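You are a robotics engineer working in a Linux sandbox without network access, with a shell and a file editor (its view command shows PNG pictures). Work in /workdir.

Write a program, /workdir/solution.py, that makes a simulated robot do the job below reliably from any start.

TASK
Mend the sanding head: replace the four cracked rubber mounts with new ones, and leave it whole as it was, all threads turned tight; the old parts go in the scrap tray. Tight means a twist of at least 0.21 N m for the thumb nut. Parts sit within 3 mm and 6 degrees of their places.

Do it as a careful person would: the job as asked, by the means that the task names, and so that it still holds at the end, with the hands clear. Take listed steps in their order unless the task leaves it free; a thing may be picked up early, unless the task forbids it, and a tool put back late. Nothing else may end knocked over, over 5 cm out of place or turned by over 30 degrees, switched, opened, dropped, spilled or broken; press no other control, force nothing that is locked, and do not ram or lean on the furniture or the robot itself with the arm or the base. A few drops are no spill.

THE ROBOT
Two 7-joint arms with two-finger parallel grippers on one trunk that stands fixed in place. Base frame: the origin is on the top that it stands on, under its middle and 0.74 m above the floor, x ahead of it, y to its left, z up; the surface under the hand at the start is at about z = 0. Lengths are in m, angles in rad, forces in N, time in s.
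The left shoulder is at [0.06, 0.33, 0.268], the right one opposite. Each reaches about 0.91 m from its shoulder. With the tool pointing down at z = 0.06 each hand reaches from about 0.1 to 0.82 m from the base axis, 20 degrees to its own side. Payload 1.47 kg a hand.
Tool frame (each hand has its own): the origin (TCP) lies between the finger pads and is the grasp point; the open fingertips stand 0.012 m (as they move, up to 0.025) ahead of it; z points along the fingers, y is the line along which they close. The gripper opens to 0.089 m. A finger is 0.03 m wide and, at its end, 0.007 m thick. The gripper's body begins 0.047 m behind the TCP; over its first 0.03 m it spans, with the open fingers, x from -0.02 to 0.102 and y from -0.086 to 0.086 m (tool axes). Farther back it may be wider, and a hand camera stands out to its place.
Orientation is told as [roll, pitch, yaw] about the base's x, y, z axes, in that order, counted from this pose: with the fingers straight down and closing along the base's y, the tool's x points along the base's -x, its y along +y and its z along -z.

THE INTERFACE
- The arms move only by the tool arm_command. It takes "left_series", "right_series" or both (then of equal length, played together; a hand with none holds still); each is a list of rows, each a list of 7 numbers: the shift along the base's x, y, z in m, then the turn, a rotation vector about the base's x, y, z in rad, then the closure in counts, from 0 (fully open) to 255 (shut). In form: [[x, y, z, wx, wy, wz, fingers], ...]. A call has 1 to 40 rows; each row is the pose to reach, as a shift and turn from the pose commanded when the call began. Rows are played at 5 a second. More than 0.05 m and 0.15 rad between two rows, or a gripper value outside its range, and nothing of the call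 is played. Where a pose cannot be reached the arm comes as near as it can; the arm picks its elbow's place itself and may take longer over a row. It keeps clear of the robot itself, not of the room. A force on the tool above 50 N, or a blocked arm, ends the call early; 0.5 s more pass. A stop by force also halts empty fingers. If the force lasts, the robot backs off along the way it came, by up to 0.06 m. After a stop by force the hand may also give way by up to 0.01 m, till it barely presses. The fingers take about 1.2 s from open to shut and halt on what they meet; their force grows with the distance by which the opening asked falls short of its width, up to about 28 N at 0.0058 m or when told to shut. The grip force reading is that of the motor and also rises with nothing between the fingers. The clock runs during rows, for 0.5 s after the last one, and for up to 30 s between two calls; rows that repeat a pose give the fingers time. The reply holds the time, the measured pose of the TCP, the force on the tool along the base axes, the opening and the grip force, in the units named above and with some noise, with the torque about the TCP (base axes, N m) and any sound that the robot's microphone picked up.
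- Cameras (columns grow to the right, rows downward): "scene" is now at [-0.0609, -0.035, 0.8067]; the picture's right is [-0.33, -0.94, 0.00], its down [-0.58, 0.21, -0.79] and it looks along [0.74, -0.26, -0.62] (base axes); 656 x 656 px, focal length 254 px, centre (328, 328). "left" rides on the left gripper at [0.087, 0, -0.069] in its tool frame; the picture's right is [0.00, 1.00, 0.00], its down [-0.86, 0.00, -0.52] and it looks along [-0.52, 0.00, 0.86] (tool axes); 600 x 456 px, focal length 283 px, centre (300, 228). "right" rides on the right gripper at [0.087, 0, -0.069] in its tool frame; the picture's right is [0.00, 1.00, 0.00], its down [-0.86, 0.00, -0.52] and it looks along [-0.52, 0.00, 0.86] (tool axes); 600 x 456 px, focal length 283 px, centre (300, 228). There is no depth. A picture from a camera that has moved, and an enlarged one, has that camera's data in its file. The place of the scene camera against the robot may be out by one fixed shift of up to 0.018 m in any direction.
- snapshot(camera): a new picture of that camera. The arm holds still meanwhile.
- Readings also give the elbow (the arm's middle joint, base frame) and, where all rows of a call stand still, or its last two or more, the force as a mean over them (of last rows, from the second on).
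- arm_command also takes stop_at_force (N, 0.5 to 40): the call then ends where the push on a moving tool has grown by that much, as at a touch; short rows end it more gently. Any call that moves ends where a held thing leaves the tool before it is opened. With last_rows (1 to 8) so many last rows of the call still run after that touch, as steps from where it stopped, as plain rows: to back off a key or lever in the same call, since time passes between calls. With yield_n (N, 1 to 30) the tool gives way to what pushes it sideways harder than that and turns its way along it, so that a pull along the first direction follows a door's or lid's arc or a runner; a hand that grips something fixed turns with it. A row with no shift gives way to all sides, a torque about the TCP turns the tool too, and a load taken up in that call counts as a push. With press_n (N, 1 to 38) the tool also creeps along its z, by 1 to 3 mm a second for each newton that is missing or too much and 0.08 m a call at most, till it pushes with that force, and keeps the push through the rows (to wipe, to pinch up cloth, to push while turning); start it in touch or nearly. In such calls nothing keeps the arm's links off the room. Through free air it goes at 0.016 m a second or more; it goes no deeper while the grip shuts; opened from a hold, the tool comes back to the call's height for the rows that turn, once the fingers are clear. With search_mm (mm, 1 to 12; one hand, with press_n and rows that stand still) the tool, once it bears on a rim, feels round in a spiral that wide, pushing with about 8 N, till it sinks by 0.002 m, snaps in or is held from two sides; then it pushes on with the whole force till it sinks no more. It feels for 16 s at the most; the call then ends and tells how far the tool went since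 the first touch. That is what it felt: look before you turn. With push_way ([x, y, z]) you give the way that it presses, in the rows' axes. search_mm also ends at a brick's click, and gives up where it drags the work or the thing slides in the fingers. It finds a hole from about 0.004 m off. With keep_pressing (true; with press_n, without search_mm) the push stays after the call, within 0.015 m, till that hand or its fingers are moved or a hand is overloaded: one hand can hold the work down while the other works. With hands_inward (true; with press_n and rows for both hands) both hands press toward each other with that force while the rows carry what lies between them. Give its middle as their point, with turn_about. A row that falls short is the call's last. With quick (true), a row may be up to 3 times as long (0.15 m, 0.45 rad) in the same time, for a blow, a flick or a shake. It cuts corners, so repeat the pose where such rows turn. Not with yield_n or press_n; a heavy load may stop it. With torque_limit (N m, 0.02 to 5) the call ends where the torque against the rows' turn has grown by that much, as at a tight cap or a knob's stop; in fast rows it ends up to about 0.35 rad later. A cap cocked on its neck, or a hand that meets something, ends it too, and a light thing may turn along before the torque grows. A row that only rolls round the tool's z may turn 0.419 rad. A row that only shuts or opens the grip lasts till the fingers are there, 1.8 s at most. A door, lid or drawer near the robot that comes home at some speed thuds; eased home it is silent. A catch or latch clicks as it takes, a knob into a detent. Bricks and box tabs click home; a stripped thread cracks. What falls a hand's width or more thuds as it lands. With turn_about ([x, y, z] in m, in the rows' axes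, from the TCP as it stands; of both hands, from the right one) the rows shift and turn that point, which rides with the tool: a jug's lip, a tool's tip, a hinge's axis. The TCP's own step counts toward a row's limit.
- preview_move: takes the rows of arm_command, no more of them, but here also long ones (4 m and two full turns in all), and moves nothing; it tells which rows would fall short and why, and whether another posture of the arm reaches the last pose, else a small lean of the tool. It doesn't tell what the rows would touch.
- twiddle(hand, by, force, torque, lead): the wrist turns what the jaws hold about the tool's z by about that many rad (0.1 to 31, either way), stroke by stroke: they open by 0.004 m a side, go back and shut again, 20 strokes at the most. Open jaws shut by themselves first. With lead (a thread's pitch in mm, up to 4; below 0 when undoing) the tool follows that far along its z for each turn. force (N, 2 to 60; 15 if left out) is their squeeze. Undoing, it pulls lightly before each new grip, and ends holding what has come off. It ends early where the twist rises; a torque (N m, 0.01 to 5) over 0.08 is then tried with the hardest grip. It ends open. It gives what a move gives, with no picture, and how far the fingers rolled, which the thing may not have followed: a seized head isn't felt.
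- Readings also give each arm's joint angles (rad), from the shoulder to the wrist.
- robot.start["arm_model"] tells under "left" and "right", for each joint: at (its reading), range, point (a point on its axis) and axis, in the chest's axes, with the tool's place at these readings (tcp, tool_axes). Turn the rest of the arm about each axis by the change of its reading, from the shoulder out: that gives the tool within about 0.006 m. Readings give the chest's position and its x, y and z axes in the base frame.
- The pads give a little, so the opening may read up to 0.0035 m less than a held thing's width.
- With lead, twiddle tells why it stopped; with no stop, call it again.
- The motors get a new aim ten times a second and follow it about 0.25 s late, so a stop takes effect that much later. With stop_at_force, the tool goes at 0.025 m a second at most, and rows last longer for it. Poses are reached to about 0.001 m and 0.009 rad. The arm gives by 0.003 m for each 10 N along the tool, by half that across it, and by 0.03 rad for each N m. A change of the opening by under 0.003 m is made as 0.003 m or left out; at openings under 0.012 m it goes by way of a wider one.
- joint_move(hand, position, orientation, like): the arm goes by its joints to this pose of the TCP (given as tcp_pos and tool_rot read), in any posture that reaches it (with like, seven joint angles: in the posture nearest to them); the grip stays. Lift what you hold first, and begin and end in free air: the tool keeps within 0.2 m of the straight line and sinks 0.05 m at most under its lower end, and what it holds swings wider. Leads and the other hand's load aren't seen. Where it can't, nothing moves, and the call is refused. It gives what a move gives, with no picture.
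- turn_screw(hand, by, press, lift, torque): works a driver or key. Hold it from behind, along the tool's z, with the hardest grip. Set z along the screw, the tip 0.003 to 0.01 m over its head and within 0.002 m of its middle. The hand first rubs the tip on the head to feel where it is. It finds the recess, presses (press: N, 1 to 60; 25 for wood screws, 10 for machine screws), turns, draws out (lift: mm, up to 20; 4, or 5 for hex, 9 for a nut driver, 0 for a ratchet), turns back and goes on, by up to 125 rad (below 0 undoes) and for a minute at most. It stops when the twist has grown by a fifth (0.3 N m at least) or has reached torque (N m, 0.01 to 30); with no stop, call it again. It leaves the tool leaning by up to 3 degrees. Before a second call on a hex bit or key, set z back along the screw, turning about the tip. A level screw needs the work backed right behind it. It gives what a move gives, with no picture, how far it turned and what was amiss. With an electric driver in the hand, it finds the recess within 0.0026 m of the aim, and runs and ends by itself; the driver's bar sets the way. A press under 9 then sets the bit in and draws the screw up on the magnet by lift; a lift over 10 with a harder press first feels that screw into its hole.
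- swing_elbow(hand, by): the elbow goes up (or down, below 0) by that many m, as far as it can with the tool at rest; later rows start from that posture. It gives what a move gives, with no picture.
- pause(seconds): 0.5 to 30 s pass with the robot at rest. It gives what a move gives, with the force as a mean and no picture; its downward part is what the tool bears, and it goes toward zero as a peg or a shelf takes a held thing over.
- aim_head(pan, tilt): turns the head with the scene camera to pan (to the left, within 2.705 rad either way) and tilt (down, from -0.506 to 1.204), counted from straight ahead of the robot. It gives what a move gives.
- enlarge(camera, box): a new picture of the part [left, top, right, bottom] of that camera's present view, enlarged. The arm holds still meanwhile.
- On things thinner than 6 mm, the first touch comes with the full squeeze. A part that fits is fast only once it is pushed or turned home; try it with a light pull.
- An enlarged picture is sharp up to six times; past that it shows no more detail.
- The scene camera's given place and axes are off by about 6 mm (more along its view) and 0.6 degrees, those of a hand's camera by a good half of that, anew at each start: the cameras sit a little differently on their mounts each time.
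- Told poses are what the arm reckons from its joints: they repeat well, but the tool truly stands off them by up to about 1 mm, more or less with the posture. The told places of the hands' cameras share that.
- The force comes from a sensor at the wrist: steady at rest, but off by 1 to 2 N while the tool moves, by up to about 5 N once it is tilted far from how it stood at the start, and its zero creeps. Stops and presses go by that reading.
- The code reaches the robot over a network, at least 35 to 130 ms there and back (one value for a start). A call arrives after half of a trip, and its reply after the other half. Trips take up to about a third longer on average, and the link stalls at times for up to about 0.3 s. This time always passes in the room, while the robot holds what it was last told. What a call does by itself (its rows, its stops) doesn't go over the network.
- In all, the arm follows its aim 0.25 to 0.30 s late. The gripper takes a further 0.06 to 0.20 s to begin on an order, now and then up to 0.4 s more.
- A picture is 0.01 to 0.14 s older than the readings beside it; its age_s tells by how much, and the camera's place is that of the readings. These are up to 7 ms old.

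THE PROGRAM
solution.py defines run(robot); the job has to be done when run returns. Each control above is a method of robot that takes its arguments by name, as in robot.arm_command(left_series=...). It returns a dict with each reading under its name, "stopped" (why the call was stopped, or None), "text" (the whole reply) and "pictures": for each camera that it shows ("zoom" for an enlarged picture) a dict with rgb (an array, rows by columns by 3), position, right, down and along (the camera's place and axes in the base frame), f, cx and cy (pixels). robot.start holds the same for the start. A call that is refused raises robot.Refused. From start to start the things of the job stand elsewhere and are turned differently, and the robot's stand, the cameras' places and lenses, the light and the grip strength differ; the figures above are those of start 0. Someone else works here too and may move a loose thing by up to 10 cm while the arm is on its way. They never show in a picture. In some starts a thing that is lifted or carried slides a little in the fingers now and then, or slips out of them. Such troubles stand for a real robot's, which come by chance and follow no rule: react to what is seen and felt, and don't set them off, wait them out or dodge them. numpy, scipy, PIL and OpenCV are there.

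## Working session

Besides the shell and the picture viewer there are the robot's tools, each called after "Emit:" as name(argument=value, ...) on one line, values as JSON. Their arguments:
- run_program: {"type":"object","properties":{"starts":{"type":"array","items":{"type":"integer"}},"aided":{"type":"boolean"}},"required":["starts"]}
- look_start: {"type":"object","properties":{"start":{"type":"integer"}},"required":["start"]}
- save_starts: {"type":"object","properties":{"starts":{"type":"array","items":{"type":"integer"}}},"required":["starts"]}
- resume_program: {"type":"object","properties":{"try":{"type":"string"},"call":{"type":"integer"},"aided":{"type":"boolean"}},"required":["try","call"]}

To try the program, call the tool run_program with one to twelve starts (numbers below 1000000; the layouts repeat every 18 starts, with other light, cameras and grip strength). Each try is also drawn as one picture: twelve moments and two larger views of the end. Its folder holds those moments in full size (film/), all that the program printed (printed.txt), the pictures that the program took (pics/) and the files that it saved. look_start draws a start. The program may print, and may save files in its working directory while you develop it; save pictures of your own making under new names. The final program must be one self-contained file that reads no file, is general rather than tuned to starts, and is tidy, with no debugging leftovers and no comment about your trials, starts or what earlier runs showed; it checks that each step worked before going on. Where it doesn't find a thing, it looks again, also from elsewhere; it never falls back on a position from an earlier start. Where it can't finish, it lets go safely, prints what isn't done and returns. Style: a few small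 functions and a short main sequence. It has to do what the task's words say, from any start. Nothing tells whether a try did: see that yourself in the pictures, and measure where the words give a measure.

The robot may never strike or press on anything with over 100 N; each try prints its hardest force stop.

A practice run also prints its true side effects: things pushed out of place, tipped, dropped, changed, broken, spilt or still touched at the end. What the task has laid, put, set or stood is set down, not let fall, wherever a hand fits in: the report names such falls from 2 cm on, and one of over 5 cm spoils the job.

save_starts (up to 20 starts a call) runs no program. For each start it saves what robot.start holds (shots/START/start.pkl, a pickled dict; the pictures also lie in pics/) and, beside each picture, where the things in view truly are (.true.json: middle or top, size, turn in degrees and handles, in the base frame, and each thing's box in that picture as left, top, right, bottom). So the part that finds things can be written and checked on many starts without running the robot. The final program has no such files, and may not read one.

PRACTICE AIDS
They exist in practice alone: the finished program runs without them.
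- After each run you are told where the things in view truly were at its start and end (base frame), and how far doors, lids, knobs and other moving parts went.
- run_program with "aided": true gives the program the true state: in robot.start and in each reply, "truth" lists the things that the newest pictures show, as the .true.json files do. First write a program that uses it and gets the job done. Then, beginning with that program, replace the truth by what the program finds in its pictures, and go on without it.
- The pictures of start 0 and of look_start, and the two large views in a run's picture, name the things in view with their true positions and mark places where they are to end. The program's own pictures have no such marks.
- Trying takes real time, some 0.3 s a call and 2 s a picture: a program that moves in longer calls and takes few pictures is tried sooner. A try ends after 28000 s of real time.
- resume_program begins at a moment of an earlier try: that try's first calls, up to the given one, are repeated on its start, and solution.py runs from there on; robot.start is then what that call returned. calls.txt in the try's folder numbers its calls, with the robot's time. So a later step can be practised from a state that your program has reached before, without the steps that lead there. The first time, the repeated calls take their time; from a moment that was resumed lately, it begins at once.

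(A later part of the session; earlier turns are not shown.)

```bash
cd /workdir; sed -n 680,1010p dev/main.py
```

```text
            return view
        for pose in BENCH_VIEWS + [(0.0, -0.05, 1.5), (0.1, -0.05, 1)]:
            finds += self.likenesses(self.look_over(head, *pose), outline, thing, head.top, 0.55)
        if view := self.confirm(outline, finds, 0.4):
            return view
        raise Unfinished(f'the {outline.kind.name} was not found')

    def sound(self, point, yaw):
        """The height of what lies at the point, felt with the shut fingers."""
        hand, over = self.hand, point * FLAT + max(TRAVEL_Z, point[2] + FINGERTIP + 0.02) * UP
        hand.level(max(hand.position[2], over[2]))
        hand.jaws(0)
        hand.travel(over, yaw)
        hand.feel(point * FLAT + FINGERTIP * UP)
        return hand.position[2] - FINGERTIP

    def find_spares(self):
        view = self.locate(self.block)
        self.bench.things = [thing for thing in self.bench.things if thing not in self.spare_mounts]
        self.spare_mounts = []
        for _ in MOUNT_HOLES:
            mount, score = match([view], Thing(NEW, self.block.top + (NEW.height - STUD) * UP, self.block.yaw), 0.1,
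                                 self.block.covers)
            if score > 0.35:
                view.hide(mount)
                self.spare_mounts.append(self.bench.add(mount))

    def next_spare(self, mount):
        """Lets the mount be one of those on the block. False if one is missing there."""
        self.find_spares()
        if len(self.spare_mounts) + sum(thing.kind is NEW and not thing.loose for thing in self.bench.things) < 4:
            return False
        self.bench.things.remove(self.spare_mounts[-1])
        mount.move_to(self.spare_mounts.pop())
        return True

    def grip_yaw(self, thing, top, outline=None):
        cloud, boxes = self.bench.obstacles(but=thing), hand_boxes(thing.kind, askew=bool(outline))
        turns = np.radians(np.arange(-180, 180, 15) if (outline or thing).round else [0, 180])
        return thing.yaw + max(turns, key=lambda turn: ease(self.hand, cloud, top + thing.kind.grip * UP,
                                                            thing.yaw + turn, boxes) - 0.002 * abs(turn))

    def pick(self, thing):
        hand, kind = self.hand, thing.kind
        if thing.loose and not self.spot(thing):
            raise Lost(f'the {kind.name} is not where it was left')
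        yaw = self.grip_yaw(thing, thing.top) if thing.loose else thing.yaw
        grip = thing.top + kind.grip * UP
        hand.travel(grip * FLAT + TRAVEL_Z * UP, yaw)
        hand.jaws(opening_for(kind))
        hand.go(thing.top + (FINGERTIP + 0.01) * UP, yaw, step=0.01, stop_at_force=10)
        if hand.feel(grip, 6):
            if hand.position[2] > grip[2] + 0.003:
                raise Lost(f'the {kind.name} is not where it was seen')
            hand.level(hand.position[2] + 0.001)
        if kind is NUT and apart(thing.top, self.bench.head.top) < 0.005:
            self.undo_nut(grip)
        hand.grasp(thing)
        if thing.loose and kind in (PAD, PLATE):
            self.check_grip(thing)
        hand.level(hand.position[2] + 0.012, step=0.004)
        thing.loose = True
        if kind in (PLATE, WASHER) and thing.top[2] > CARRIER_TOP:  # these would jam on the spindle if hurried
            hand.level(SPINDLE_TOP + kind.height + kind.grip + 0.004, step=0.004)
        hand.level(TRAVEL_Z)

    def check_grip(self, thing):
        """A long thing that was moved at the last moment may be held off its middle."""
        view = self.hand.look()
        found, score = match([view], thing, 0.08)
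        fit([view], found, (0.006, 0.002))
        if score < 0.4 or abs(found.local(self.hand.position)[0]) > 0.006:
            raise Lost(f'the {thing.kind.name} is not held by its middle')

    def undo_nut(self, grip):
        """Turns the nut back until it follows a light pull."""
        hand = self.hand
        for _ in range(6):
            if 'come off' in hand.twiddle(-25):
                return
            height = min(hand.position[2], grip[2] + THREAD_LENGTH)
            hand.level(height)
            hand.jaws(0)
            hand.level(height + 0.003, step=0.001)
            if hand.read('tcp_pos')[2] > height + 0.002:
                return
            hand.level(height)
            hand.jaws(opening_for(NUT))
        raise Unfinished('the nut does not come off')

    def release(self, thing, place):
        hand = self.hand
        thing.move_to(place)
        hand.let_go(max(opening_for(place.kind), hand.read('width') + 0.01))
        hand.level(hand.position[2] + 0.03, step=0.015)

    def set_down(self, place):
        rest = place.top + place.kind.grip * UP
        self.hand.travel(rest + 0.04 * UP, place.yaw)
        if not self.hand.feel(rest - 0.02 * UP) or self.hand.position[2] > rest[2] + 0.02:
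            raise Unfinished(f'the place for the {place.kind.name} is not clear')
        self.release(self.hand.held, place)

    def scrap(self, spot):
        mount = self.hand.held
        self.locate(self.tray)
        top = self.tray.point([*spot, TRAY_FLOOR + mount.kind.height - TRAY.height])
        self.set_down(Thing(mount.kind, top, self.grip_yaw(mount, top)))
        if not self.spot(mount):  # it may have rolled over in the tray
            mount.move_to(self.aligned(OUTLINES[OLD], mount))

    def insert(self, seat):
        """Lowers the held part onto its seat, feeling round for the holes where it comes to rest too high."""
        hand, kind = self.hand, seat.kind
        home = seat.top + kind.grip * UP
        entry = {NEW: STUD, PLATE: 0.028, WASHER: 0.018, NUT: 0.012, PAD: 0.02}[kind]
        rests_at = home[2] + (THREAD_LENGTH + 0.001 if kind is NUT else 0)
        hand.travel(home + (entry + 0.01) * UP, seat.yaw)
        hand.heard = ''
        hand.feel(home - 0.004 * UP)
        if kind is PAD:
            hand.press(25)
        for width in (4, 4, 8):
            if hand.position[2] < rests_at + 0.0015:
                break
            hand.press(25 if kind is PAD else 8, search_mm=width)
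        thing = hand.held
        if kind is NUT and hand.position[2] < home[2] + 0.003:
            hand.level(TRAVEL_Z, step=0.005)
            self.tip_over(thing)
            raise Lost('the nut was upside down and slid past the thread')
        if kind is NUT:
            self.tighten_nut(home)
        self.release(thing, seat)
        if not self.sits_home(seat) or kind is PAD and not self.snaps_in(seat):
            thing.loose = True
            raise Lost(f'the {kind.name} does not sit in its place')

    def tighten_nut(self, home):
        """Works in single strokes, since a wrist at the end of its range drives the elbow aside."""
        self.hand.held = None
        for _ in range(24):
            if 'torque asked for' in self.hand.twiddle(3, torque=NUT_TWIST):
                return
            self.hand.go(home + 0.002 * UP, step=0.003, stop_at_force=6)
        raise Unfinished('the nut does not come tight')

    def sits_home(self, seat):
        """Touches the top of a fitted part, beside the spindle, to tell its height."""
        touch = seat.point([0, 0, STUD] if seat.kind is NEW else [0.021, 0, 0])
        return abs(self.sound(touch, seat.yaw) - touch[2]) < 0.0025

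    def snaps_in(self, seat):
        """Presses the pad down from above unless it has been heard to snap in already."""
        if 'snap' not in self.hand.heard:
            self.sound(seat.top, seat.yaw)
            self.hand.press(30)
        return 'snap' in self.hand.heard

    def recover(self, thing):
        """Finds a part whose place is not known and lays it right. An old mount is just taken as it lies."""
        kind = thing.kind
        if kind is NEW and self.next_spare(thing) and self.spot(thing):
            return
        if kind is WASHER and self.bench.head.covers(thing.top) and self.sits_home(self.bench.seat(kind)):
            thing.move_to(self.bench.seat(kind))  # back on the spindle, where it cannot be told from the plate by eye
            return
        outline = Thing(OUTLINES.get(kind, kind), thing.top, thing.yaw)
        self.search(outline, thing)
        thing.move_to(outline)
        height = self.sound(*self.touch_pose(thing))
        if not 0.003 < height < thing.top[2] + kind.length + 0.02:
            raise Lost(f'the {kind.name} cannot be touched from above')
        thing.top[2] = height - STUD * (kind in (OLD, NEW))
        if kind in (PAD, PLATE) and abs(height - kind.height) < 0.01:
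            self.slide_clear(thing)
        outline.move_to(thing)
        if not self.spot(thing):
            self.grab(thing, outline)
            if kind is not OLD:
                self.lay_flat(self.bench.parking_place(self.hand, kind, thing))
            if kind in (NEW, PAD) and not self.spot(thing):
                self.grab(thing, self.aligned(TIPPING[kind][0], thing))
                self.tip_over(thing)

    def touch_pose(self, thing):
        """The point on top of a thing, and the yaw, with the most room for the shut hand."""
        cloud, boxes = self.bench.obstacles(but=thing), hand_boxes(STUD_END)
        poses = [(thing.point([along, 0, 0]), thing.yaw + turn) for turn in np.radians(np.arange(0, 360, 30))
                 for along in ([0] if thing.round else [0.04, -0.04, 0.065, -0.065])]
        return max(poses, key=lambda pose: ease(self.hand, cloud, pose[0] + FINGERTIP * UP, pose[1], boxes)
                   - apart(pose[0], thing.top) / 2)

    def slide_clear(self, thing):
        """With the fingertips resting on a long part, slides it out to where the open hand fits round it."""
        def room(shift):
            return max(ease(hand, cloud, thing.top + shift + kind.grip * UP, thing.yaw + turn, laden_hand_boxes(kind))
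                       for turn in (0, np.pi))
        hand, kind, cloud = self.hand, thing.kind, self.bench.obstacles(but=thing)
        outline = thing.point(rim(thing)[0])
        shifts = [shift for shift in lattice(0.08, 0.08, 0.02).reshape(-1, 3)
                  if self.bench.at(self.bench.ground, outline + shift).all() and hand.reaches(hand.position + shift)]
        shift = max(shifts, key=lambda shift: room(shift) - 0.15 * apart(shift, 0), default=0 * UP)
        if room(0 * UP) < min(0, room(shift)):
            hand.go(hand.position + shift, step=0.004, press_n=10, trust=1)
            thing.top += shift

    def grab(self, thing, outline):
        """Takes a part that lies askew."""
        hand = self.hand
        thing.move_to(outline)
        hand.travel(thing.top * FLAT + HIGH_Z * UP, self.grip_yaw(thing, thing.top, outline))
        hand.jaws(opening_for(thing.kind, askew=True))
        if hand.feel(thing.top * FLAT + max(thing.top[2] + thing.kind.grip - 0.01, FINGERTIP + 0.001) * UP, 6):
            hand.level(hand.position[2] + 0.001)
        hand.grasp(thing, askew=True)
        if not hand.level(HIGH_Z, step=0.005, stop_at_force=15):
            raise Lost(f'the {thing.kind.name} is caught')

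    def lay_flat(self, place):
        """Presses the held part down on a bare place, aslant if it may have stood on its edge."""
        hand = self.hand
        hand.travel(place.top * FLAT + HIGH_Z * UP, place.yaw)
        if hand.read('width') < 0.7 * place.kind.width:
            hand.tilt = np.copysign(0.6, np.sin(place.yaw - hand.bearing(place.top))), 0
        elif place.kind in (NUT, WASHER):
            hand.tilt = 0, 0.6
        hand.level(HIGH_Z)
        hand.feel(place.top * FLAT, 10)
        self.release(hand.held, place)

    def aligned(self, shape, place):
        """The shape, measured afresh where it was just put down."""
        outline = Thing(shape, place.top * FLAT + shape.height * UP, place.yaw)
        if not self.spot(outline, 0.4):
            raise Lost(f'the {shape.name} is not where it was left')
        return outline

    def tip_over(self, thing):
        """Takes the held part to a place with room for a slanted hand, and tips it over there by quarter turns."""
        shape, turns = TIPPING[thing.kind]
        hand, place = self.hand, self.bench.parking_place(self.hand, shape, thing, for_tipping=True)
        self.lay_flat(place)
        thing.move_to(self.aligned(shape, place))
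        over = thing.top * FLAT + HIGH_Z * UP
        for heights, (ahead, up), slant in turns:
            hand.travel(over + turned([ahead, 0, 0], thing.yaw), thing.yaw)
            hand.jaws(opening_for(thing.kind))
            self.reach_aslant(hand.position, slant, heights[0] + up, 6)
            hand.grasp(thing)
            hand.level(HIGH_Z, step=0.02)
            self.reach_aslant(over - turned([up, 0, 0], thing.yaw), slant - np.pi / 2, heights[1] + ahead - 0.015, 3)
            hand.let_go(opening_for(thing.kind) + 0.005)
            hand.level(HIGH_Z, step=0.02)
        thing.top[2] = thing.kind.height

    def reach_aslant(self, over, slant, z, force):
        self.hand.tilt = 0, slant
        if not (self.hand.go(over) and self.hand.level(z + 0.045)):
            raise Unfinished('the hand cannot be tilted here')
        self.hand.feel(over * FLAT + z * UP, force)

    def transfer(self, thing, deliver, *where):
        for _ in range(6):
            try:
                if thing.lost:
                    self.recover(thing)
                    thing.lost = False
                if not self.hand.held:
                    self.pick(thing)
                return deliver(*where)
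            except Lost as loss:
                trouble, thing.lost = loss, thing.loose or thing.kind is OLD
                self.hand.let_go(opening_for(thing.kind))
        raise Unfinished(trouble)

    def take_apart(self):
        places = {kind: self.bench.add(self.bench.parking_place(self.hand, kind)) for kind in (PLATE, PAD, WASHER, NUT)}
        for kind, part in self.parts.items():
            self.bench.things.remove(places[kind])
            self.transfer(part, self.set_down, places[kind])

    def scrap_old_mounts(self):
        for mount, spot in zip(self.old_mounts, SCRAP_SPOTS):
            self.transfer(mount, self.scrap, spot)

    def fit_new_mounts(self):
        for hole in MOUNT_HOLES:
            mount = self.bench.add(Thing(NEW, self.block.top))
            mount.lost = not self.next_spare(mount)
            self.transfer(mount, self.insert, self.bench.seat(NEW, *hole))

    def put_together(self):
        for kind in (PLATE, WASHER, NUT, PAD):
            self.transfer(self.parts[kind], self.insert, self.bench.seat(kind))

    def check_and_withdraw(self):
        pad, seat, (u, v, turn) = self.parts[PAD], self.bench.seat(PAD), BENCH_VIEWS[0]
        if not self.spot(pad) or apart(pad.top, seat.top) > 0.003 or abs(pad.yaw - seat.yaw) > np.radians(6):
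            raise Unfinished('the pad does not sit as it did')
        self.hand.travel(self.bench.head.point([u, v, 0.13]), self.bench.head.yaw + turn * np.pi)
        self.hand.jaws(WIDE_OPEN)

    def stand_clear(self):
        hand = self.hand
        with suppress(Unfinished):
            if hand.held:
                place = self.bench.parking_place(hand, hand.held.kind, hand.held)
                hand.travel(place.top * FLAT + HIGH_Z * UP, place.yaw)
        with suppress(Lost):
            if hand.held:
                hand.feel(hand.position * FLAT)
                hand.let_go(opening_for(hand.held.kind))
        hand.level(max(hand.position[2], HIGH_Z))


def run(robot):
    job = None
    steps = [Job.survey, Job.take_apart, Job.scrap_old_mounts, Job.fit_new_mounts, Job.put_together,
             Job.check_and_withdraw]
    try:
        job = Job(robot)
        while steps:
            steps[0](job)
            steps.pop(0)
    except (Unfinished, robot.Refused) as trouble:
        print(f'Stopped: {trouble}. Not done:', ', '.join(step.__name__.replace('_', ' ') for step in steps))
    if job:
        job.stand_clear()
```

```bash
cd /workdir; cat dev/wrap.py; cat build.sh; cat dev/x_awk.py; cat f.sh; cat ev.py; ls runs | tail -30
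```

```text
# ======== development wrapper
import builtins, pickle, traceback, time as _time
np.set_printoptions(precision=4, suppress=True, linewidth=200)
LOG = open('log.txt', 'w')
TRUTH, DEV = {}, {}
def log(*a):
    builtins.print(*a, file=LOG, flush=True)
def print(*a):
    log('PRINT', *a); builtins.print(*a)
def _short(t):
    return f"{t['name'][:9]} {t['centre']} y{t['yaw']} t{t['tilt']}"
class Cap(BaseException):
    pass
class Spy:
    def __init__(s, robot):
        s._r = robot; s.start = robot.start; s.Refused = robot.Refused; s.n = 0; s.seen = set(); s.last = None; s.pics = []; s.t0 = _time.time(); s.tries = 0
    def __getattr__(s, name):
        f = getattr(s._r, name)
        def call(**kw):
            s.tries += 1
            if s.tries > 1600 or _time.time() - s.t0 > 3000: raise Cap
            try: r = f(**kw)
            except s.Refused as e:
                log('REFUSED', name, e); raise
            s.n += 1
            if name == "preview_move": log(f"  {s.n} preview", r["text"][:150].replace("\n", " ")); return r
            side = next((k[:-7] for k in kw if k.endswith('_series')), kw.get('hand', DEV['job'].hand.side if name == 'pause' else None))
            opts = {k: v for k, v in kw.items() if not k.endswith('_series') and k not in ('hand', 'like', 'position', 'orientation', 'seconds')}
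            if side:
                extra = [l[:170] for l in r['text'].split('\n') if not l.startswith(('time', 'left_', 'right_', 'chest', 'head pan', 'hardest press', 'stops so far')) and 'joints allow' not in l]
                g = lambda k: np.array(r[side + '_' + k]); s.last = {k: r[side + '_' + k] for k in ('tcp_pos', 'tool_rot', 'width')}
                log(f"  {s.n} {name[:7]} t={r['time']} p={g('tcp_pos')} r={g('tool_rot')} F={g('ft_force')} w={g('width')} q={g('joint angles').round(2)}", opts or '', extra or '')
                if name == 'twiddle' and 'keys' not in DEV: DEV['keys'] = 1; log('      T keys', list(r))
            else:
                log(f"  {s.n} {name}")
                h = DEV['job'].hand
                s.pics.append(dict(n=s.n, arm=s.last, truth=r.get('truth'), fix=h.fix.copy(), held=h.held.kind.name if h.held else None))
            if r.get('truth') is not None:
                TRUTH['now'] = [t for t in r['truth'] if 'centre' in t and any(k in t['name'] for k in ('pad', 'nut', 'washer', 'mount', 'tray', 'block')) and 'walnut' not in t['name']]
                new = [_short(t) for t in TRUTH['now'] if _short(t) not in s.seen]
                s.seen.update(new)
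                if new: log('      T', '; '.join(new))
            return r
        return call
NAMES = {'pad': 'sanding pad', 'plate': 'pad plate', 'washer': 'washer', 'nut': 'nut', 'old mount': 'cracked', 'lying mount': 'mount', 'mount': 'mount', 'new mount': 'new rubber', 'tray': 'tray', 'block': 'block'}
def _err(thing):
    c = [t for t in TRUTH.get('now', []) if NAMES[thing.kind.name] in t['name']]
    if not c: return 'no truth'
    t = min(c, key=lambda t: np.linalg.norm(np.array(t['centre'][:2]) - thing.top[:2]))
    return f"err {((thing.top[:2] - t['centre'][:2]) * 1e3).round(1)} yaw {np.degrees(wrapped(thing.yaw - np.radians(t['yaw']), np.pi / 2)) * (not thing.round):.1f} tilt {t['tilt']}"
def _hook(owner, name, before=None, after=None):
    f = owner[name] if isinstance(owner, dict) else getattr(owner, name)
    def g(*a, **k):
        memo = before(*a, **k) if before else None
        try: r = f(*a, **k)
        except Unfinished as e:
            if not getattr(e, 'told', 0): e.told = 1; log('RAISE', type(e).__name__, e, 'in', name)
            raise
        if after: after(r, memo, *a, **k)
        return r
    g.__name__ = name
    if isinstance(owner, dict): owner[name] = g
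    else: setattr(owner, name, g)
G = globals()
_hook(Job, '__init__', before=lambda s, robot: DEV.update(job=s))
_hook(G, 'match', after=lambda r, m, *a, **k: DEV.update(score=r[1]))
_hook(G, 'fit', after=lambda r, m, *a, **k: DEV.update(share=r))
_hook(G, 'find_head', after=lambda r, m, hand, guess: log('head', r[0].top, round(np.degrees(r[0].yaw), 2), _err(r[0]), 'share %.2f' % DEV['share'], 'fix', hand.fix, 'guess off %.3f' % apart(guess.top, r[0].top)))
_hook(Job, 'spot', before=lambda s, t, *a: t.top.copy(), after=lambda r, m, s, t, *a: log('spot' if r else 'NOSPOT', t.kind.name, 'score %.2f share %.2f' % (DEV['score'], DEV['share']), _err(t), 'moved %.1f' % (1e3 * apart(m, t.top))))
_hook(Job, 'search', before=lambda s, t, *a: log('SEARCH', t.kind.name), after=lambda r, m, s, t, *a: log('FOUND', t.kind.name, t.top, _err(t)))
_hook(Job, 'grab', before=lambda s, t, o: log('GRAB', t.kind.name, o.top), after=lambda r, m, s, *a: log('grabbed', s.hand.read('width')))
_hook(Job, 'lay_flat', before=lambda s, p: log('LAY', p.kind.name, p.top))
_hook(Job, 'tip_over', before=lambda s, t, *a: log('TIP', t.kind.name, t.top), after=lambda *a: log('tipped'))

_hook(Job, 'slide_clear', before=lambda s, t: t.top.copy(), after=lambda r, m, s, t: log('SLID', t.kind.name, (t.top - m)[:2], _err(t), 'r %.2f' % apart(m, s.hand.shoulder)))
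_hook(Job, 'find_spares', after=lambda r, m, s: log('spares', len(s.spare_mounts)))
_hook(Job, 'pick', before=lambda s, t: log('pick', t.kind.name))
_hook(Job, 'insert', before=lambda s, t: log('insert', t.kind.name))
_hook(Job, 'set_down', before=lambda s, t, *a: log('set_down', t.kind.name))
_hook(Job, 'transfer')
_hook(G, 'fit', after=lambda r, m, views, t, *a, **k: DEV.update(fitted=t))
_hook(Job, 'check_grip', after=lambda r, m, s, t: log('grip', t.kind.name, 'score %.2f share %.2f' % (DEV['score'], DEV['share']), _err(DEV['fitted']), 'off %.1f' % (1e3 * apart(DEV['fitted'].top, s.hand.position))))
_hook(Job, 'release', before=lambda s, t, p: log('release', p.kind.name, 'dz %.1f' % (1e3 * (s.hand.position[2] - p.top[2] - p.kind.grip))))
_hook(Job, 'sits_home', after=lambda r, m, s, seat: log('home' if r else 'NOTHOME', seat.kind.name, 'dz %.1f' % (1e3 * (s.hand.position[2] - seat.top[2] - FINGERTIP - STUD * (seat.kind.name == 'new mount')))))
_hook(Bench, 'parking_place', after=lambda r, m, s, hand, kind, *a, **k: (log('park', kind.name, s.head.local(r.top)[:2], round(np.degrees(r.yaw - s.head.yaw)), 'r %.2f' % apart(r.top, hand.shoulder)), dev_map(s, r)))
def dev_map(bench, extra):
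    im = np.dstack([bench.grey * 120, bench.green * 160 + bench.grey * 80, bench.grey * 120]).astype('u1')
    bench.things.append(extra); c = bench.obstacles(); bench.things.pop(); i = np.round(bench.head.local(c)[:, :2] / bench.STEP).astype(int) + np.array(im.shape[:2]) // 2
    ok = (i >= 0).all(1) & (i < im.shape[:2]).all(1); im[i[ok, 0], i[ok, 1]] = np.c_[255 - np.minimum(c[ok, 2], .27) * 900, 0 * c[ok, 2], 255 + 0 * c[ok, 2]]
    cv2.imwrite('map.png', cv2.resize(im.transpose(1, 0, 2)[::-1], None, fx=2, fy=2, interpolation=0))
#EXTRA
_run = run
def run(robot):
    spy = DEV['spy'] = Spy(robot)
    try: _run(spy); spy.snapshot(camera=DEV['job'].hand.side)
    except (Exception, Cap): log('CRASH', traceback.format_exc()); builtins.print(traceback.format_exc()[-300:])
    j = DEV['job']
    pickle.dump(dict(pics=spy.pics, head=(j.bench.head.top, j.bench.head.yaw) if j.bench else None, gains=j.hand.gains, fix=j.hand.fix, camera=j.hand.camera), open('dev.pkl', 'wb'))
    log('END calls', spy.n, 'real', round(_time.time() - spy.t0))
#!/bin/bash
# build.sh [extra.py]
cd /workdir; python3 - "$1" <<'P'
import sys
w=open('dev/wrap.py').read()
if sys.argv[1]: w=w.replace('#EXTRA',open(sys.argv[1]).read())
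s=open('dev/main.py').read()+w
compile(s,'solution.py','exec'); open('solution.py','w').write(s)
P
# practice only: lays the pad and the plate at the worst free spot within 10 cm of their places, and turns the nut over
def worst(s, thing):
    b, kind, cloud = s.bench, thing.kind, s.bench.obstacles(but=thing)
    low = cloud[cloud[:, 2] > 0.003]; edge = rim(thing)[0]; out = []
    for shift in lattice(0.1, 0.1, 0.01).reshape(-1, 3):
        t = Thing(kind, thing.top + shift, thing.yaw)
        if not 0.045 < apart(shift, 0) < 0.1 or t.covers(low, 0.012).any() or not b.at(b.ground, t.point(edge)).all(): continue
        out.append((max(ease(s.hand, cloud, t.top + kind.grip * UP, t.yaw + a, laden_hand_boxes(kind)) for a in (0, np.pi)), *shift))
    out.sort(); log('STAGED', kind.name, 'bad share %.2f' % np.mean([o[0] < 0 for o in out] or [0]), 'worst', np.array(out[:1]))
    return np.array(out[0][1:]) if out else None
def scrap_old_mounts(s):
    for kind in (PLATE, PAD):
        thing = s.parts[kind]; shift = worst(s, thing)
        if shift is None: continue
        s.spot(thing); s.sound(*s.touch_pose(thing)); s.hand.go(s.hand.position + shift, step=0.004, press_n=10, trust=1)
        log('STAGED slid', _err(Thing(kind, thing.top + shift, thing.yaw)), s.hand.read('ft_force')); s.hand.level(TRAVEL_Z); thing.lost = True
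        s.transfer(thing, s.set_down, Thing(kind, thing.top, thing.yaw))
def fit_new_mounts(s):
    nut = s.parts[NUT]; s.pick(nut); s.tip_over(nut); nut.lost = True
Job.scrap_old_mounts, Job.fit_new_mounts = scrap_old_mounts, fit_new_mounts
f () 
{ 
    awk -v a=$2 -v b=$3 '{ if ($1 ~ /^[0-9]+$/) n=$1; if (n>=a && n<=b) print }' runs/$1/log.txt | sed -E 's/t=[0-9.]+ //; s/ +/ /g' | cut -c1-${4:-210}
}
"""ev.py runprefix [-v]: unusual events per run"""
import sys,re,glob,numpy as np
verbose='-v' in sys.argv
for d in sorted((d for a in sys.argv[1].split(',') for d in glob.glob(f'runs/{a}*')),key=lambda d:(d[5:8],int(d.split('start')[1]))):
    out=[]; n='0'; searches=0; errs=[]; homes=[]; step=''; t=''
    for l in open(d+'/log.txt'):
        l=l.rstrip()
        if l.startswith('      T'): continue
        m=re.match(r'  (\d+) ',l)
        if m:
            n=m.group(1); searches+='search_mm' in l
            mm=re.search(r't=(\S+)',l); t=mm.group(1) if mm else t
            m=re.search(r'\[["\'].*\]$',l)
            if not m: continue
            msgs=[x[:110] for x in eval(m.group(0)) if not re.search('changed by as much|fingers rolled|strokes|heard: (pop|snap)$|went since|it sank|come off its|torque asked for|elbow|approached as far as the arm can: row 1$',x)]
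            if msgs: out.append(f"{n} [{step}] "+re.search(r'w=\S+',l).group(0)+' '+'; '.join(msgs))
            continue
        w=l.split() or ['']
        if w[0] in ('pick','insert','set_down'): step=l; continue
        if w[0] in('spot','head'):
            m=re.search(r'err \[([^\]]*)\]',l); e=np.linalg.norm(np.array(m.group(1).split(),float)) if m else 0; errs.append(e)
            m=re.search(r'moved (\S+)',l); sc=re.search(r'score (\S+)',l); sh=re.search(r'share (\S+)',l)
            if e<2.5 and (not m or float(m.group(1))<(32 if int(n)<55 else 9 if 'new' in l else 4)) and (not sc or float(sc.group(1))>0.55) and float(sh.group(1))>0.55 and not verbose: continue
        elif w[0]=='grip':
            if float(w[3])>.6 and not verbose: continue
        elif w[0]=='release':
            if abs(float(w[-1]))<(2.2 if w[1]!='nut' else 4.5) and not verbose: continue
        elif w[0]=='home':
            homes.append(float(w[-1]))
            if abs(homes[-1])<1.6 and not verbose: continue
        elif w[0] in('spares','park') and not verbose: continue
        elif w[0]=='END': out.insert(0,l+f' t={t} searches {searches} homes {len(homes)} err mean %.1f'%np.mean(errs or [0])); continue
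        out.append(f'{n} '+l[:150])
    print('==',d[5:],*out[:1]); 
    for o in out[1:int(sys.argv[2]) if len(sys.argv)>2 and sys.argv[2].isdigit() else 12]: print('   ',o)
048_start2004
048_start2005
048_start2006
048_start2007
048_start2008
048_start2009
048_start2010
048_start2011
049_start2005
050_start115
050_start189
050_start2005
051_start2000
051_start2005
051_start2012
051_start2013
051_start2017
051_start2019
051_start2020
051_start2022
051_start2024
051_start2025
051_start2026
051_start2028
052_start2020
053_start2020
054_start2005
054_start2013
054_start2020
054_start2024
```

```bash
cd /workdir; source f.sh; grep -n -E "TIP|tipped|FOUND|SEARCH|NOSPOT|RAISE|PRINT|LAY|GRAB|grabbed|park" runs/054_start2020/log.txt | cut -c1-170 | tail -40; f 054_start2020 340 372 230
```

```text
43:park plate [0.125 0.125] 180 r 0.63
44:park pad [ 0.005 -0.145] 180 r 0.40
45:park washer [-0.13  0.11] 270 r 0.44
46:park nut [-0.295  0.065] 270 r 0.33
166:SEARCH plate
179:FOUND plate [ 0.7431 -0.4239  0.01  ] err [-0.9  0.1] yaw -0.3 tilt 0
243:SEARCH pad
256:FOUND pad [ 0.4439 -0.5863  0.034 ] err [1.9 1.7] yaw 0.2 tilt 15
318:TIP nut [ 0.3432 -0.1589  0.012 ]
319:park nut [-0.295  0.065] 193 r 0.33
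320:LAY nut [ 0.3429 -0.1594  0.012 ]
385:tipped
453:SEARCH nut
463:FOUND nut [ 0.3561 -0.1655  0.012 ] no truth
502:TIP nut [ 0.3564 -0.1653  0.0112]
503:park nut [-0.295  0.065] 193 r 0.33
504:LAY nut [ 0.3429 -0.1594  0.012 ]
567:tipped
568:RAISE Lost the nut was upside down and slid past the thread in insert
570:SEARCH nut
581:FOUND nut [ 0.3551 -0.1648  0.012 ] err [0.1 0.2] yaw 0.0 tilt 0
 340 pause p=[ 0.3406 -0.0977 0.1907] r=[ 0.003 -0.002 1.803] F=[-0.1 0. -0.2] w=0.0 q=[ 0.44 -0.32 0.24 2.47 0.09 0.99 1.96] 
 341 enlarge
spot nut score 0.88 share 1.00 no truth moved 0.1
 342 arm_com p=[ 0.356 -0.1657 0.1897] r=[-0.004 -0.005 2.58 ] F=[-0.4 -0.1 -0.5] w=0.0 q=[ 0.52 -0.4 -0.02 2.55 -0. 1. 1.07] 
 343 arm_com p=[ 0.3564 -0.1654 0.1901] r=[-0.004 -0.005 2.578] F=[0.1 0.2 0. ] w=0.042 q=[ 0.52 -0.4 -0.02 2.55 -0. 1. 1.07] 
 344 arm_com p=[ 0.3561 -0.1656 0.0465] r=[-0.002 0. 2.585] F=[-0.1 0. 0.1] w=0.042 q=[ 0.51 -0.05 0. 2.72 0. 0.47 1.06] {'stop_at_force': 10} 
 345 arm_com p=[ 0.3562 -0.1651 0.0261] r=[-0.002 0. 2.585] F=[0. 0. 0.1] w=0.042 q=[0.51 0.03 0. 2.72 0. 0.39 1.06] {'stop_at_force': 6} 
 346 arm_com p=[ 0.3561 -0.1651 0.0263] r=[-0.002 0. 2.585] F=[-0.2 0.1 0.2] w=0.0272 q=[0.51 0.02 0. 2.72 0. 0.39 1.06] 
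 T thumb nut [0.356, -0.165, 0.006] y164.0 t180
 347 arm_com p=[ 0.3558 -0.1651 0.0379] r=[0.005 0. 2.583] F=[ 0. 0.4 -0.3] w=0.0272 q=[ 0.51 -0.02 0. 2.72 -0.01 0.44 1.07] 
 T thumb nut [0.356, -0.165, 0.018] y164.0 t180
 348 arm_com p=[ 0.3569 -0.1652 0.1904] r=[0.005 0.002 2.585] F=[-0.1 0.2 -0.3] w=0.0272 q=[ 0.49 -0.4 0.02 2.54 0. 1. 1.06] 
 T thumb nut [0.357, -0.165, 0.17] y164.0 t180
insert nut
 349 arm_com p=[ 0.5058 -0.4143 0.19 ] r=[-0.002 0.002 2.354] F=[-0.1 0. -0.4] w=0.0272 q=[ 0.22 -0.01 -0.4 2.17 -0. 0.98 0.61] 
 T thumb nut [0.506, -0.414, 0.17] y151.0 t180
 350 arm_com p=[ 0.5059 -0.4138 0.1682] r=[-0.002 0. 2.354] F=[-0.2 0.3 -0.7] w=0.0272 q=[ 0.21 0.02 -0.4 2.2 0.01 0.92 0.59] 
 T thumb nut [0.506, -0.414, 0.148] y151.0 t180
 351 arm_com p=[ 0.506 -0.4141 0.1463] r=[-0.002 0. 2.354] F=[-0.5 0.1 0.7] w=0.0272 q=[ 0.21 0.06 -0.4 2.23 0.03 0.86 0.58] {'stop_at_force': 4} ["stopped in row 9 (right hand): the force on the tool changed by as much as was ask
 T thumb nut [0.506, -0.414, 0.126] y151.0 t180
 352 arm_com p=[ 0.5057 -0.4139 0.1463] r=[-0.002 0. 2.354] F=[-0.4 0.3 0.6] w=0.0272 q=[ 0.21 0.06 -0.4 2.23 0.03 0.86 0.58] {'stop_at_force': 4} ["stopped in row 2 (right hand): the force on the tool changed by as much as was as
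 353 arm_com p=[ 0.506 -0.4135 0.19 ] r=[-0.002 0. 2.354] F=[-0.2 0.2 -0.4] w=0.0272 q=[ 0.21 -0.01 -0.39 2.17 -0. 0.98 0.61] 
 T thumb nut [0.506, -0.413, 0.17] y151.0 t180
TIP nut [ 0.3564 -0.1653 0.0112]
park nut [-0.295 0.065] 193 r 0.33
LAY nut [ 0.3429 -0.1594 0.012 ]
 354 arm_com p=[ 0.3415 -0.1595 0.2299] r=[0.007 0.002 2.581] F=[ 0.1 0.1 -0.5] w=0.0272 q=[ 0.47 -0.48 0.07 2.49 0.03 1.14 1.08] 
 T thumb nut [0.342, -0.16, 0.21] y164.0 t180
 355 arm_com p=[ 0.3424 -0.1595 0.2299] r=[0.005 0.598 2.59 ] F=[ 0. 0.3 -0.7] w=0.0272 q=[ 0.4 -0.65 0.44 2.68 -0.39 0.95 1.55] 
 T thumb nut [0.352, -0.166, 0.213] y167.0 t146
 356 arm_com p=[ 0.3422 -0.1597 0.164 ] r=[0.005 0.597 2.59 ] F=[-0.4 0.7 -0.4] w=0.0272 q=[ 0.33 -0.53 0.53 2.79 -0.48 0.76 1.7 ] {'stop_at_force': 10} 
 T thumb nut [0.352, -0.166, 0.147] y167.0 t146
 357 arm_com p=[ 0.3428 -0.1597 0.099 ] r=[0.005 0.597 2.59 ] F=[-0.2 0.2 -0.6] w=0.0272 q=[ 0.14 -0.34 0.69 2.82 -0.72 0.58 1.98] {'stop_at_force': 10} 
 T thumb nut [0.353, -0.166, 0.082] y167.0 t146
 358 arm_com p=[ 0.3431 -0.1592 0.0326] r=[0.003 0.597 2.59 ] F=[-0.1 0.6 -0.6] w=0.0272 q=[-0.05 0.02 0.83 2.75 -1.26 0.63 2.47] {'stop_at_force': 10} 
 T thumb nut [0.353, -0.165, 0.016] y167.0 t146
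 359 arm_com p=[ 0.3434 -0.1586 0.0293] r=[0.003 0.597 2.588] F=[-0.2 0.4 -0.5] w=0.0272 q=[-0.05 0.04 0.83 2.74 -1.28 0.64 2.49] {'stop_at_force': 10} ['stopped in row 4 (right hand): the force on the tool passed its limit at 50 
 T thumb nut [0.353, -0.165, 0.013] y167.0 t146
 360 arm_com p=[ 0.3437 -0.1586 0.0292] r=[0.003 0.597 2.588] F=[-6.1 -0.7 12.4] w=0.0272 q=[-0.05 0.05 0.83 2.74 -1.29 0.64 2.49] {'stop_at_force': 10} ["stopped in row 3 (right hand): the force on the tool changed by as much as 
release nut dz 2.7
 361 arm_com p=[ 0.3436 -0.1585 0.0293] r=[0.003 0.597 2.588] F=[-0.4 0.4 0. ] w=0.0424 q=[-0.05 0.05 0.83 2.74 -1.29 0.64 2.49] 
 T thumb nut [0.355, -0.166, 0.006] y164.0 t180
 362 arm_com p=[ 0.3432 -0.1592 0.0589] r=[0.004 0.606 2.592] F=[-0.1 0.4 0.1] w=0.0424 q=[-0.02 -0.14 0.82 2.79 -1.04 0.57 2.28] 
 363 arm_com p=[ 0.3427 -0.1592 0.1894] r=[-0.003 0.597 2.59 ] F=[-0.3 0.1 -0.4] w=0.0424 q=[ 0.34 -0.6 0.51 2.76 -0.42 0.82 1.62] 
 364 arm_com p=[ 0.3429 -0.1588 0.19 ] r=[-0.007 0.005 2.593] F=[-0.1 0.2 0. ] w=0.0424 q=[ 0.47 -0.44 0.07 2.58 0.03 1. 1.06] 
 365 arm_com p=[ 0.3276 -0.0928 0.1896] r=[0. 0.004 1.794] F=[ 0.1 0.2 -0.8] w=0.0424 q=[ 0.39 -0.35 0.32 2.49 0.13 0.99 1.97] 
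 366 pause p=[ 0.3273 -0.0923 0.1899] r=[0. 0.002 1.798] F=[ 0.2 0.3 -0.2] w=0.0424 q=[ 0.39 -0.35 0.32 2.49 0.13 0.99 1.96] 
 367 enlarge
 368 arm_com p=[ 0.34 -0.0986 0.19 ] r=[0.002 0.002 1.798] F=[-0.4 0.2 -0.2] w=0.0424 q=[ 0.37 -0.33 0.3 2.47 0.12 0.99 1.94] 
 369 pause p=[ 0.3399 -0.0987 0.1906] r=[0. 0.002 1.798] F=[-0.1 0.1 0. ] w=0.0424 q=[ 0.37 -0.33 0.3 2.47 0.12 0.99 1.94] 
 370 enlarge
spot nut score 0.87 share 1.00 err [0.9 0.4] yaw -0.0 tilt 180 moved 14.4
 371 arm_com p=[ 0.3451 -0.1586 0.2299] r=[-0.003 -0.003 2.586] F=[-0.2 0.2 -0.2] w=0.0424 q=[ 0.48 -0.47 0.06 2.48 0.03 1.13 1.06] 
 372 arm_com p=[ 0.3453 -0.1585 0.2299] r=[-0.002 -0.003 2.583] F=[-0.2 0.2 -0.2] w=0.0424 q=[ 0.48 -0.47 0.06 2.48 0.03 1.13 1.07] 
```

```bash
cd /workdir; source f.sh; f 054_start2024 430 480 220 | grep -v "^ T" | cut -c1-260; grep -n -E "TIP|tipped|FOUND|SEARCH|NOSPOT|RAISE|PRINT|LAY|GRAB|grabbed|park|STAGED|SLID" runs/054_start2024/log.txt | cut -c1-170
```

```text
 430 arm_com p=[ 0.2308 -0.048 0.0258] r=[0.003 1.051 2.133] F=[-1.1 0.8 0. ] w=0.0268 q=[-1.11 -0.69 2.52 2.13 -0.28 1.27 2.58] 
 431 arm_com p=[ 0.2307 -0.0485 0.2301] r=[-0.005 1.047 2.127] F=[-0.9 0.9 -0.5] w=0.0268 q=[-0.93 -0.2 2.36 2.07 -0.51 1.76 2.52] 
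 432 arm_com p=[ 0.2467 -0.0752 0.23 ] r=[-0.003 -0.52 2.136] F=[-1.3 0.7 -0.9] w=0.0268 q=[-1.31 1.23 2.12 2.64 -0.57 1.14 2.33] 
 433 arm_com p=[ 0.2465 -0.076 0.0571] r=[-0.004 -0.518 2.134] F=[-1.3 0.8 -0.7] w=0.0268 q=[-1.18 1.03 1.48 2.8 -1. 0.64 2.25] 
 434 arm_com p=[ 0.2471 -0.0755 0.0294] r=[-0.004 -0.518 2.134] F=[-0.9 0.5 0.6] w=0.0268 q=[-1.08 0.99 1.33 2.78 -1.08 0.54 2.27] {'stop_at_force': 3} ["stopped in row 12 (right hand): the force on the tool changed by a
 435 arm_com p=[ 0.247 -0.0755 0.0294] r=[-0.004 -0.518 2.134] F=[-0.8 0.8 0.8] w=0.0268 q=[-1.09 0.99 1.33 2.78 -1.08 0.54 2.27] {'stop_at_force': 3} ["stopped in row 2 (right hand): the force on the tool changed by as 
 436 arm_com p=[ 0.2471 -0.0756 0.0293] r=[ 0. -0.525 2.133] F=[-1.1 0.8 -0.3] w=0.0473 q=[-1.09 1. 1.33 2.78 -1.07 0.54 2.26] 
 437 arm_com p=[ 0.2473 -0.0757 0.2301] r=[-0.002 -0.527 2.133] F=[-1. 0.7 -0.6] w=0.0473 q=[-1.32 1.22 2.12 2.64 -0.55 1.13 2.31] 
 438 arm_com p=[ 0.2471 -0.0751 0.2304] r=[ 0.005 -0.004 2.131] F=[-1. 0.8 -0.6] w=0.0473 q=[-1.19 0.83 2.33 2.49 -0.58 1.34 2.48] 
 439 arm_com p=[ 0.2295 -0.0462 0.23 ] r=[ 0.005 -0.002 2.131] F=[-1. 0.7 -0.3] w=0.0473 q=[-1.12 0.74 2.32 2.45 -0.53 1.29 2.53] 
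 440 arm_com p=[ 0.2292 -0.0462 0.23 ] r=[ 0.005 -0.004 2.131] F=[-1. 0.6 -0.4] w=0.0425 q=[-1.12 0.74 2.32 2.45 -0.53 1.29 2.53] 
 441 arm_com p=[ 0.229 -0.0463 0.2301] r=[0.005 1.047 2.134] F=[-0.8 0.6 -0.2] w=0.0425 q=[-0.91 -0.21 2.34 2.06 -0.5 1.76 2.51] 
 442 arm_com p=[ 0.2299 -0.0468 0.0719] r=[0.005 1.047 2.137] F=[-0.7 0.7 -0.3] w=0.0425 q=[-1.05 -0.57 2.47 2.15 -0.33 1.36 2.56] 
 443 arm_com p=[ 0.2295 -0.0465 0.0267] r=[-0.003 1.054 2.129] F=[-1. 0.6 -0.5] w=0.0425 q=[-1.1 -0.7 2.52 2.13 -0.28 1.28 2.58] {'stop_at_force': 6} 
 444 arm_com p=[ 0.2295 -0.0463 0.0265] r=[-0.003 1.054 2.129] F=[-1. 0.6 -0.5] w=0.0273 q=[-1.1 -0.7 2.52 2.13 -0.28 1.28 2.58] 
 445 arm_com p=[ 0.2292 -0.0463 0.23 ] r=[-0.003 1.049 2.131] F=[-0.9 0.6 -0.8] w=0.0273 q=[-0.88 -0.22 2.31 2.07 -0.5 1.76 2.5 ] 
 446 arm_com p=[ 0.2437 -0.0693 0.2306] r=[-0.002 -0.524 2.136] F=[-1.3 0.8 -0.6] w=0.0273 q=[-1.28 1.24 2.12 2.64 -0.58 1.13 2.35] 
 447 arm_com p=[ 0.2442 -0.07 0.0509] r=[-0.004 -0.52 2.136] F=[-1. 0.9 -0.3] w=0.0273 q=[-1.13 1.03 1.44 2.79 -1.03 0.62 2.28] 
 448 arm_com p=[ 0.244 -0.0699 0.0294] r=[-0.001 -0.52 2.134] F=[-0.8 0.3 0.6] w=0.0273 q=[-1.06 1. 1.33 2.78 -1.1 0.54 2.3 ] {'stop_at_force': 3} ["stopped in row 9 (right hand): the force on the tool changed by as much
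 449 arm_com p=[ 0.244 -0.07 0.0294] r=[-0.002 -0.52 2.136] F=[-1. 0.4 0.5] w=0.0273 q=[-1.06 1. 1.33 2.78 -1.1 0.54 2.3 ] {'stop_at_force': 3} ["stopped in row 2 (right hand): the force on the tool changed by as much as
 450 arm_com p=[ 0.244 -0.07 0.0293] r=[-0.002 -0.52 2.136] F=[-1.1 0.9 -0.2] w=0.0473 q=[-1.06 1. 1.33 2.78 -1.1 0.54 2.3 ] 
 451 arm_com p=[ 0.2441 -0.0701 0.2304] r=[-0.002 -0.52 2.136] F=[-1.3 0.7 -0.2] w=0.0473 q=[-1.3 1.22 2.12 2.64 -0.56 1.12 2.33] 
tipped
RAISE Lost the nut was upside down and slid past the thread in insert
 452 arm_com p=[ 0.2441 -0.0701 0.2303] r=[-0.002 -0.52 2.136] F=[-1.1 0.9 -0.1] w=0.0425 q=[-1.3 1.22 2.12 2.64 -0.56 1.12 2.33] 
SEARCH nut
 453 arm_com p=[ 0.2441 -0.0701 0.2303] r=[-0.002 -0.52 2.136] F=[-1.2 0.8 -0.2] w=0.0425 q=[-1.3 1.22 2.12 2.64 -0.56 1.12 2.33] 
 454 arm_com p=[ 0.2441 -0.0701 0.2302] r=[-0.002 -0.52 2.136] F=[-1. 0.8 -0.2] w=0.0884 q=[-1.3 1.22 2.12 2.64 -0.56 1.12 2.33] 
 455 arm_com p=[ 0.244 -0.0697 0.2306] r=[ 0.002 -0.002 2.133] F=[-0.8 0.1 -0.5] w=0.0884 q=[-1.17 0.82 2.32 2.48 -0.58 1.34 2.5 ] 
 456 arm_com p=[ 0.2376 -0.0591 0.2297] r=[0.002 0.002 2.352] F=[-1.2 0.5 -0.3] w=0.0884 q=[-1.08 0.83 2.28 2.46 -0.61 1.35 2.34] 
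 457 pause p=[ 0.2378 -0.0589 0.2298] r=[0.002 0.002 2.351] F=[-1.2 0.5 0. ] w=0.0884 q=[-1.08 0.83 2.28 2.46 -0.61 1.35 2.35] 
 458 enlarge
 459 arm_com p=[ 0.2005 -0.0007 0.1894] r=[0.002 0. 2.131] F=[-0.9 0.7 -0.3] w=0.0884 q=[-0.93 0.58 2.2 2.46 -0.52 1.11 2.62] 
 460 pause p=[ 0.2005 -0.0007 0.1895] r=[ 0. -0.002 2.131] F=[-0.8 0.6 -0.4] w=0.0884 q=[-0.94 0.59 2.2 2.46 -0.52 1.11 2.62] 
 461 enlarge
spot nut score 0.80 share 1.00 err [0.2 0.9] yaw -0.0 tilt 0 moved 0.9
FOUND nut [ 0.2372 -0.0581 0.012 ] err [0.2 0.9] yaw -0.0 tilt 0
 462 arm_com p=[ 0.2005 -0.0007 0.1895] r=[ 0. -0.002 2.131] F=[-0.8 0.8 -0.3] w=0.0884 q=[-0.94 0.59 2.2 2.46 -0.52 1.11 2.62] 
 463 arm_com p=[ 0.2009 -0.0002 0.1896] r=[0. 0. 2.131] F=[-0.6 0.5 0. ] w=0.0 q=[-0.93 0.58 2.2 2.46 -0.52 1.11 2.61] 
 464 arm_com p=[ 0.2369 -0.0584 0.1901] r=[ 0. -0.003 2.131] F=[-1.1 0.7 -0.5] w=0.0 q=[-1.12 0.77 2.24 2.55 -0.63 1.2 2.54] 
 465 arm_com p=[ 0.2373 -0.0577 0.1258] r=[0.002 0. 2.131] F=[-0.7 0.6 -0.1] w=0.0 q=[-1.08 0.66 2.07 2.65 -0.71 0.98 2.55] {'stop_at_force': 4} 
 466 arm_com p=[ 0.2372 -0.0584 0.0601] r=[0.002 0. 2.131] F=[-0.9 1.1 0.3] w=0.0 q=[-0.91 0.47 1.8 2.71 -0.76 0.69 2.55] {'stop_at_force': 4} 
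 467 arm_com p=[ 0.237 -0.058 0.0363] r=[0.002 0. 2.131] F=[-0.8 -0.2 0.9] w=0.0 q=[-0.75 0.38 1.62 2.72 -0.74 0.57 2.54] {'stop_at_force': 4} ["stopped in row 10 (right hand): the force on the tool changed by as much as
 468 arm_com p=[ 0.237 -0.058 0.0363] r=[0.002 0. 2.131] F=[-0.9 0.7 0.5] w=0.0 q=[-0.76 0.37 1.62 2.72 -0.74 0.56 2.54] {'stop_at_force': 4} ["stopped in row 2 (right hand): the force on the tool changed by as much as w
 469 arm_com p=[ 0.2375 -0.0586 0.1902] r=[-0.002 -0.004 2.13 ] F=[-0.7 1. -0.2] w=0.0 q=[-1.14 0.76 2.25 2.56 -0.61 1.19 2.53] 
 470 arm_com p=[0.2005 0.0002 0.1902] r=[-0.003 0.002 2.138] F=[-0.4 0.5 0.1] w=0.0 q=[-0.95 0.57 2.21 2.46 -0.51 1.1 2.6 ] 
 471 pause p=[ 0.2007 -0.0002 0.1901] r=[-0.005 0. 2.138] F=[-0.6 0.5 0.1] w=0.0 q=[-0.95 0.57 2.21 2.47 -0.51 1.1 2.6 ] 
 472 enlarge
spot nut score 0.86 share 1.00 err [0.3 1. ] yaw -0.0 tilt 0 moved 0.1
pick nut
 473 arm_com p=[ 0.2007 -0.0002 0.1901] r=[-0.005 0. 2.138] F=[-0.8 0.4 0. ] w=0.0 q=[-0.95 0.57 2.21 2.47 -0.51 1.1 2.6 ] 
 474 pause p=[ 0.2007 -0.0002 0.1901] r=[-0.005 0. 2.138] F=[-0.8 0.4 -0.2] w=0.0 q=[-0.95 0.57 2.21 2.47 -0.51 1.1 2.6 ] 
 475 enlarge
spot nut score 0.88 share 1.00 err [0.3 1. ] yaw -0.0 tilt 0 moved 0.0
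 476 arm_com p=[ 0.2378 -0.0578 0.1902] r=[ 0. -0.004 2.136] F=[-0.6 0.7 -0.2] w=0.0 q=[-1.13 0.76 2.24 2.55 -0.61 1.19 2.52] 
 477 arm_com p=[ 0.2378 -0.0576 0.1901] r=[ 0.002 -0.002 2.136] F=[-0.6 1. -0.3] w=0.0416 q=[-1.13 0.75 2.24 2.55 -0.61 1.19 2.52] 
 478 arm_com p=[ 0.2378 -0.0579 0.0461] r=[0.002 0. 2.136] F=[-0.6 0.7 -0.2] w=0.0416 q=[-0.84 0.39 1.71 2.72 -0.72 0.61 2.52] {'stop_at_force': 10} 
 479 arm_com p=[ 0.2373 -0.0581 0.0262] r=[ 0.002 -0.002 2.136] F=[-0.8 0.9 -0.4] w=0.0416 q=[-0.65 0.32 1.51 2.73 -0.71 0.5 2.51] {'stop_at_force': 6} 
 480 arm_com p=[ 0.2372 -0.0581 0.0261] r=[-0.002 0.006 2.136] F=[-1. 0.7 -0.1] w=0.0 q=[-0.65 0.32 1.51 2.73 -0.71 0.5 2.52] 
RAISE Lost the nut is not in the fingers in pick
42:park plate [ 0.185 -0.1  ] 270 r 0.63
43:park pad [-0.31  0.02] 270 r 0.30
44:park washer [-0.1  -0.19] 180 r 0.33
45:park nut [-0.445  0.05 ] 270 r 0.31
141:RAISE Lost the plate is not in the fingers in set_down
143:SEARCH plate
154:FOUND plate [ 0.6025 -0.6499  0.01  ] err [0.5 1.1] yaw 0.4 tilt 0
162:SLID plate [0. 0.] err [0.5 1.1] yaw 0.4 tilt 0 r 0.63
198:STAGED plate bad share 0.84 worst [[-1.057  0.08   0.02   0.   ]]
215:STAGED slid err [0.4 4. ] yaw -1.5 tilt 0 [-5.2  1.  10.4]
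218:SEARCH plate
228:FOUND plate [ 0.6825 -0.6318  0.01  ] err [0.5 0.2] yaw 0.1 tilt 0
239:SLID plate [-0.08  0.  ] err [-8.5  4.2] yaw 1.1 tilt 0 r 0.69
274:STAGED pad bad share 0.24 worst [[-0.0284  0.07   -0.01    0.    ]]
290:STAGED slid err [42.  11.7] yaw -11.2 tilt 59 [-0.8  0.1 -0.1]
293:SEARCH pad
302:NOSPOT pad score 0.60 share 0.02 err [-0.3  3.2] yaw 2.5 tilt 15 moved 5.0
324:FOUND pad [ 0.3455 -0.2262  0.034 ] err [-1.5  1.8] yaw 3.4 tilt 15
335:SLID pad [0. 0.] err [ 4.5 -2.2] yaw 9.4 tilt 1 r 0.30
387:TIP nut [ 0.2599 -0.0996  0.012 ]
388:park nut [-0.505  0.065] 167 r 0.33
389:LAY nut [ 0.2284 -0.0471  0.012 ]
453:tipped
526:SEARCH nut
536:FOUND nut [ 0.2354 -0.0561  0.012 ] err [0.4 0.9] yaw 0.0 tilt 180
573:TIP nut [ 0.2357 -0.056   0.0114]
574:park nut [-0.505  0.065] 167 r 0.33
575:LAY nut [ 0.2284 -0.0471  0.012 ]
641:tipped
642:RAISE Lost the nut was upside down and slid past the thread in insert
644:SEARCH nut
655:FOUND nut [ 0.2372 -0.0581  0.012 ] err [0.2 0.9] yaw -0.0 tilt 0
679:RAISE Lost the nut is not in the fingers in pick
681:SEARCH nut
691:FOUND nut [ 0.3075 -0.0701  0.012 ] err [0.5 0.9] yaw -0.0 tilt 0
729:RAISE Unfinished the arm is blocked or out of reach in insert
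730:PRINT Stopped: the arm is blocked or out of reach. Not done: put together, check and withdraw
731:park nut [ 0.155 -0.115] 180 r 0.60
```

```bash
cd /workdir; grep -h -E "^(FOUND|SEARCH)" runs/04[0-9]*/log.txt runs/05[01]*/log.txt | awk '{print $1,$2}' | sort | uniq -c; ls runs | cut -c1-3 | sort | uniq -c | tail -22
```

```text
      2 FOUND block
     50 FOUND nut
     13 FOUND pad
     37 FOUND plate
     13 FOUND washer
      2 SEARCH block
     50 SEARCH nut
     14 SEARCH pad
     37 SEARCH plate
     13 SEARCH washer
      1 033
      1 034
      1 035
     12 036
      6 037
      6 038
      8 039
      8 040
      5 041
     12 042
     12 043
      1 044
      1 045
      4 046
      6 047
     12 048
      1 049
      3 050
     12 051
      1 052
      1 053
      4 054
```

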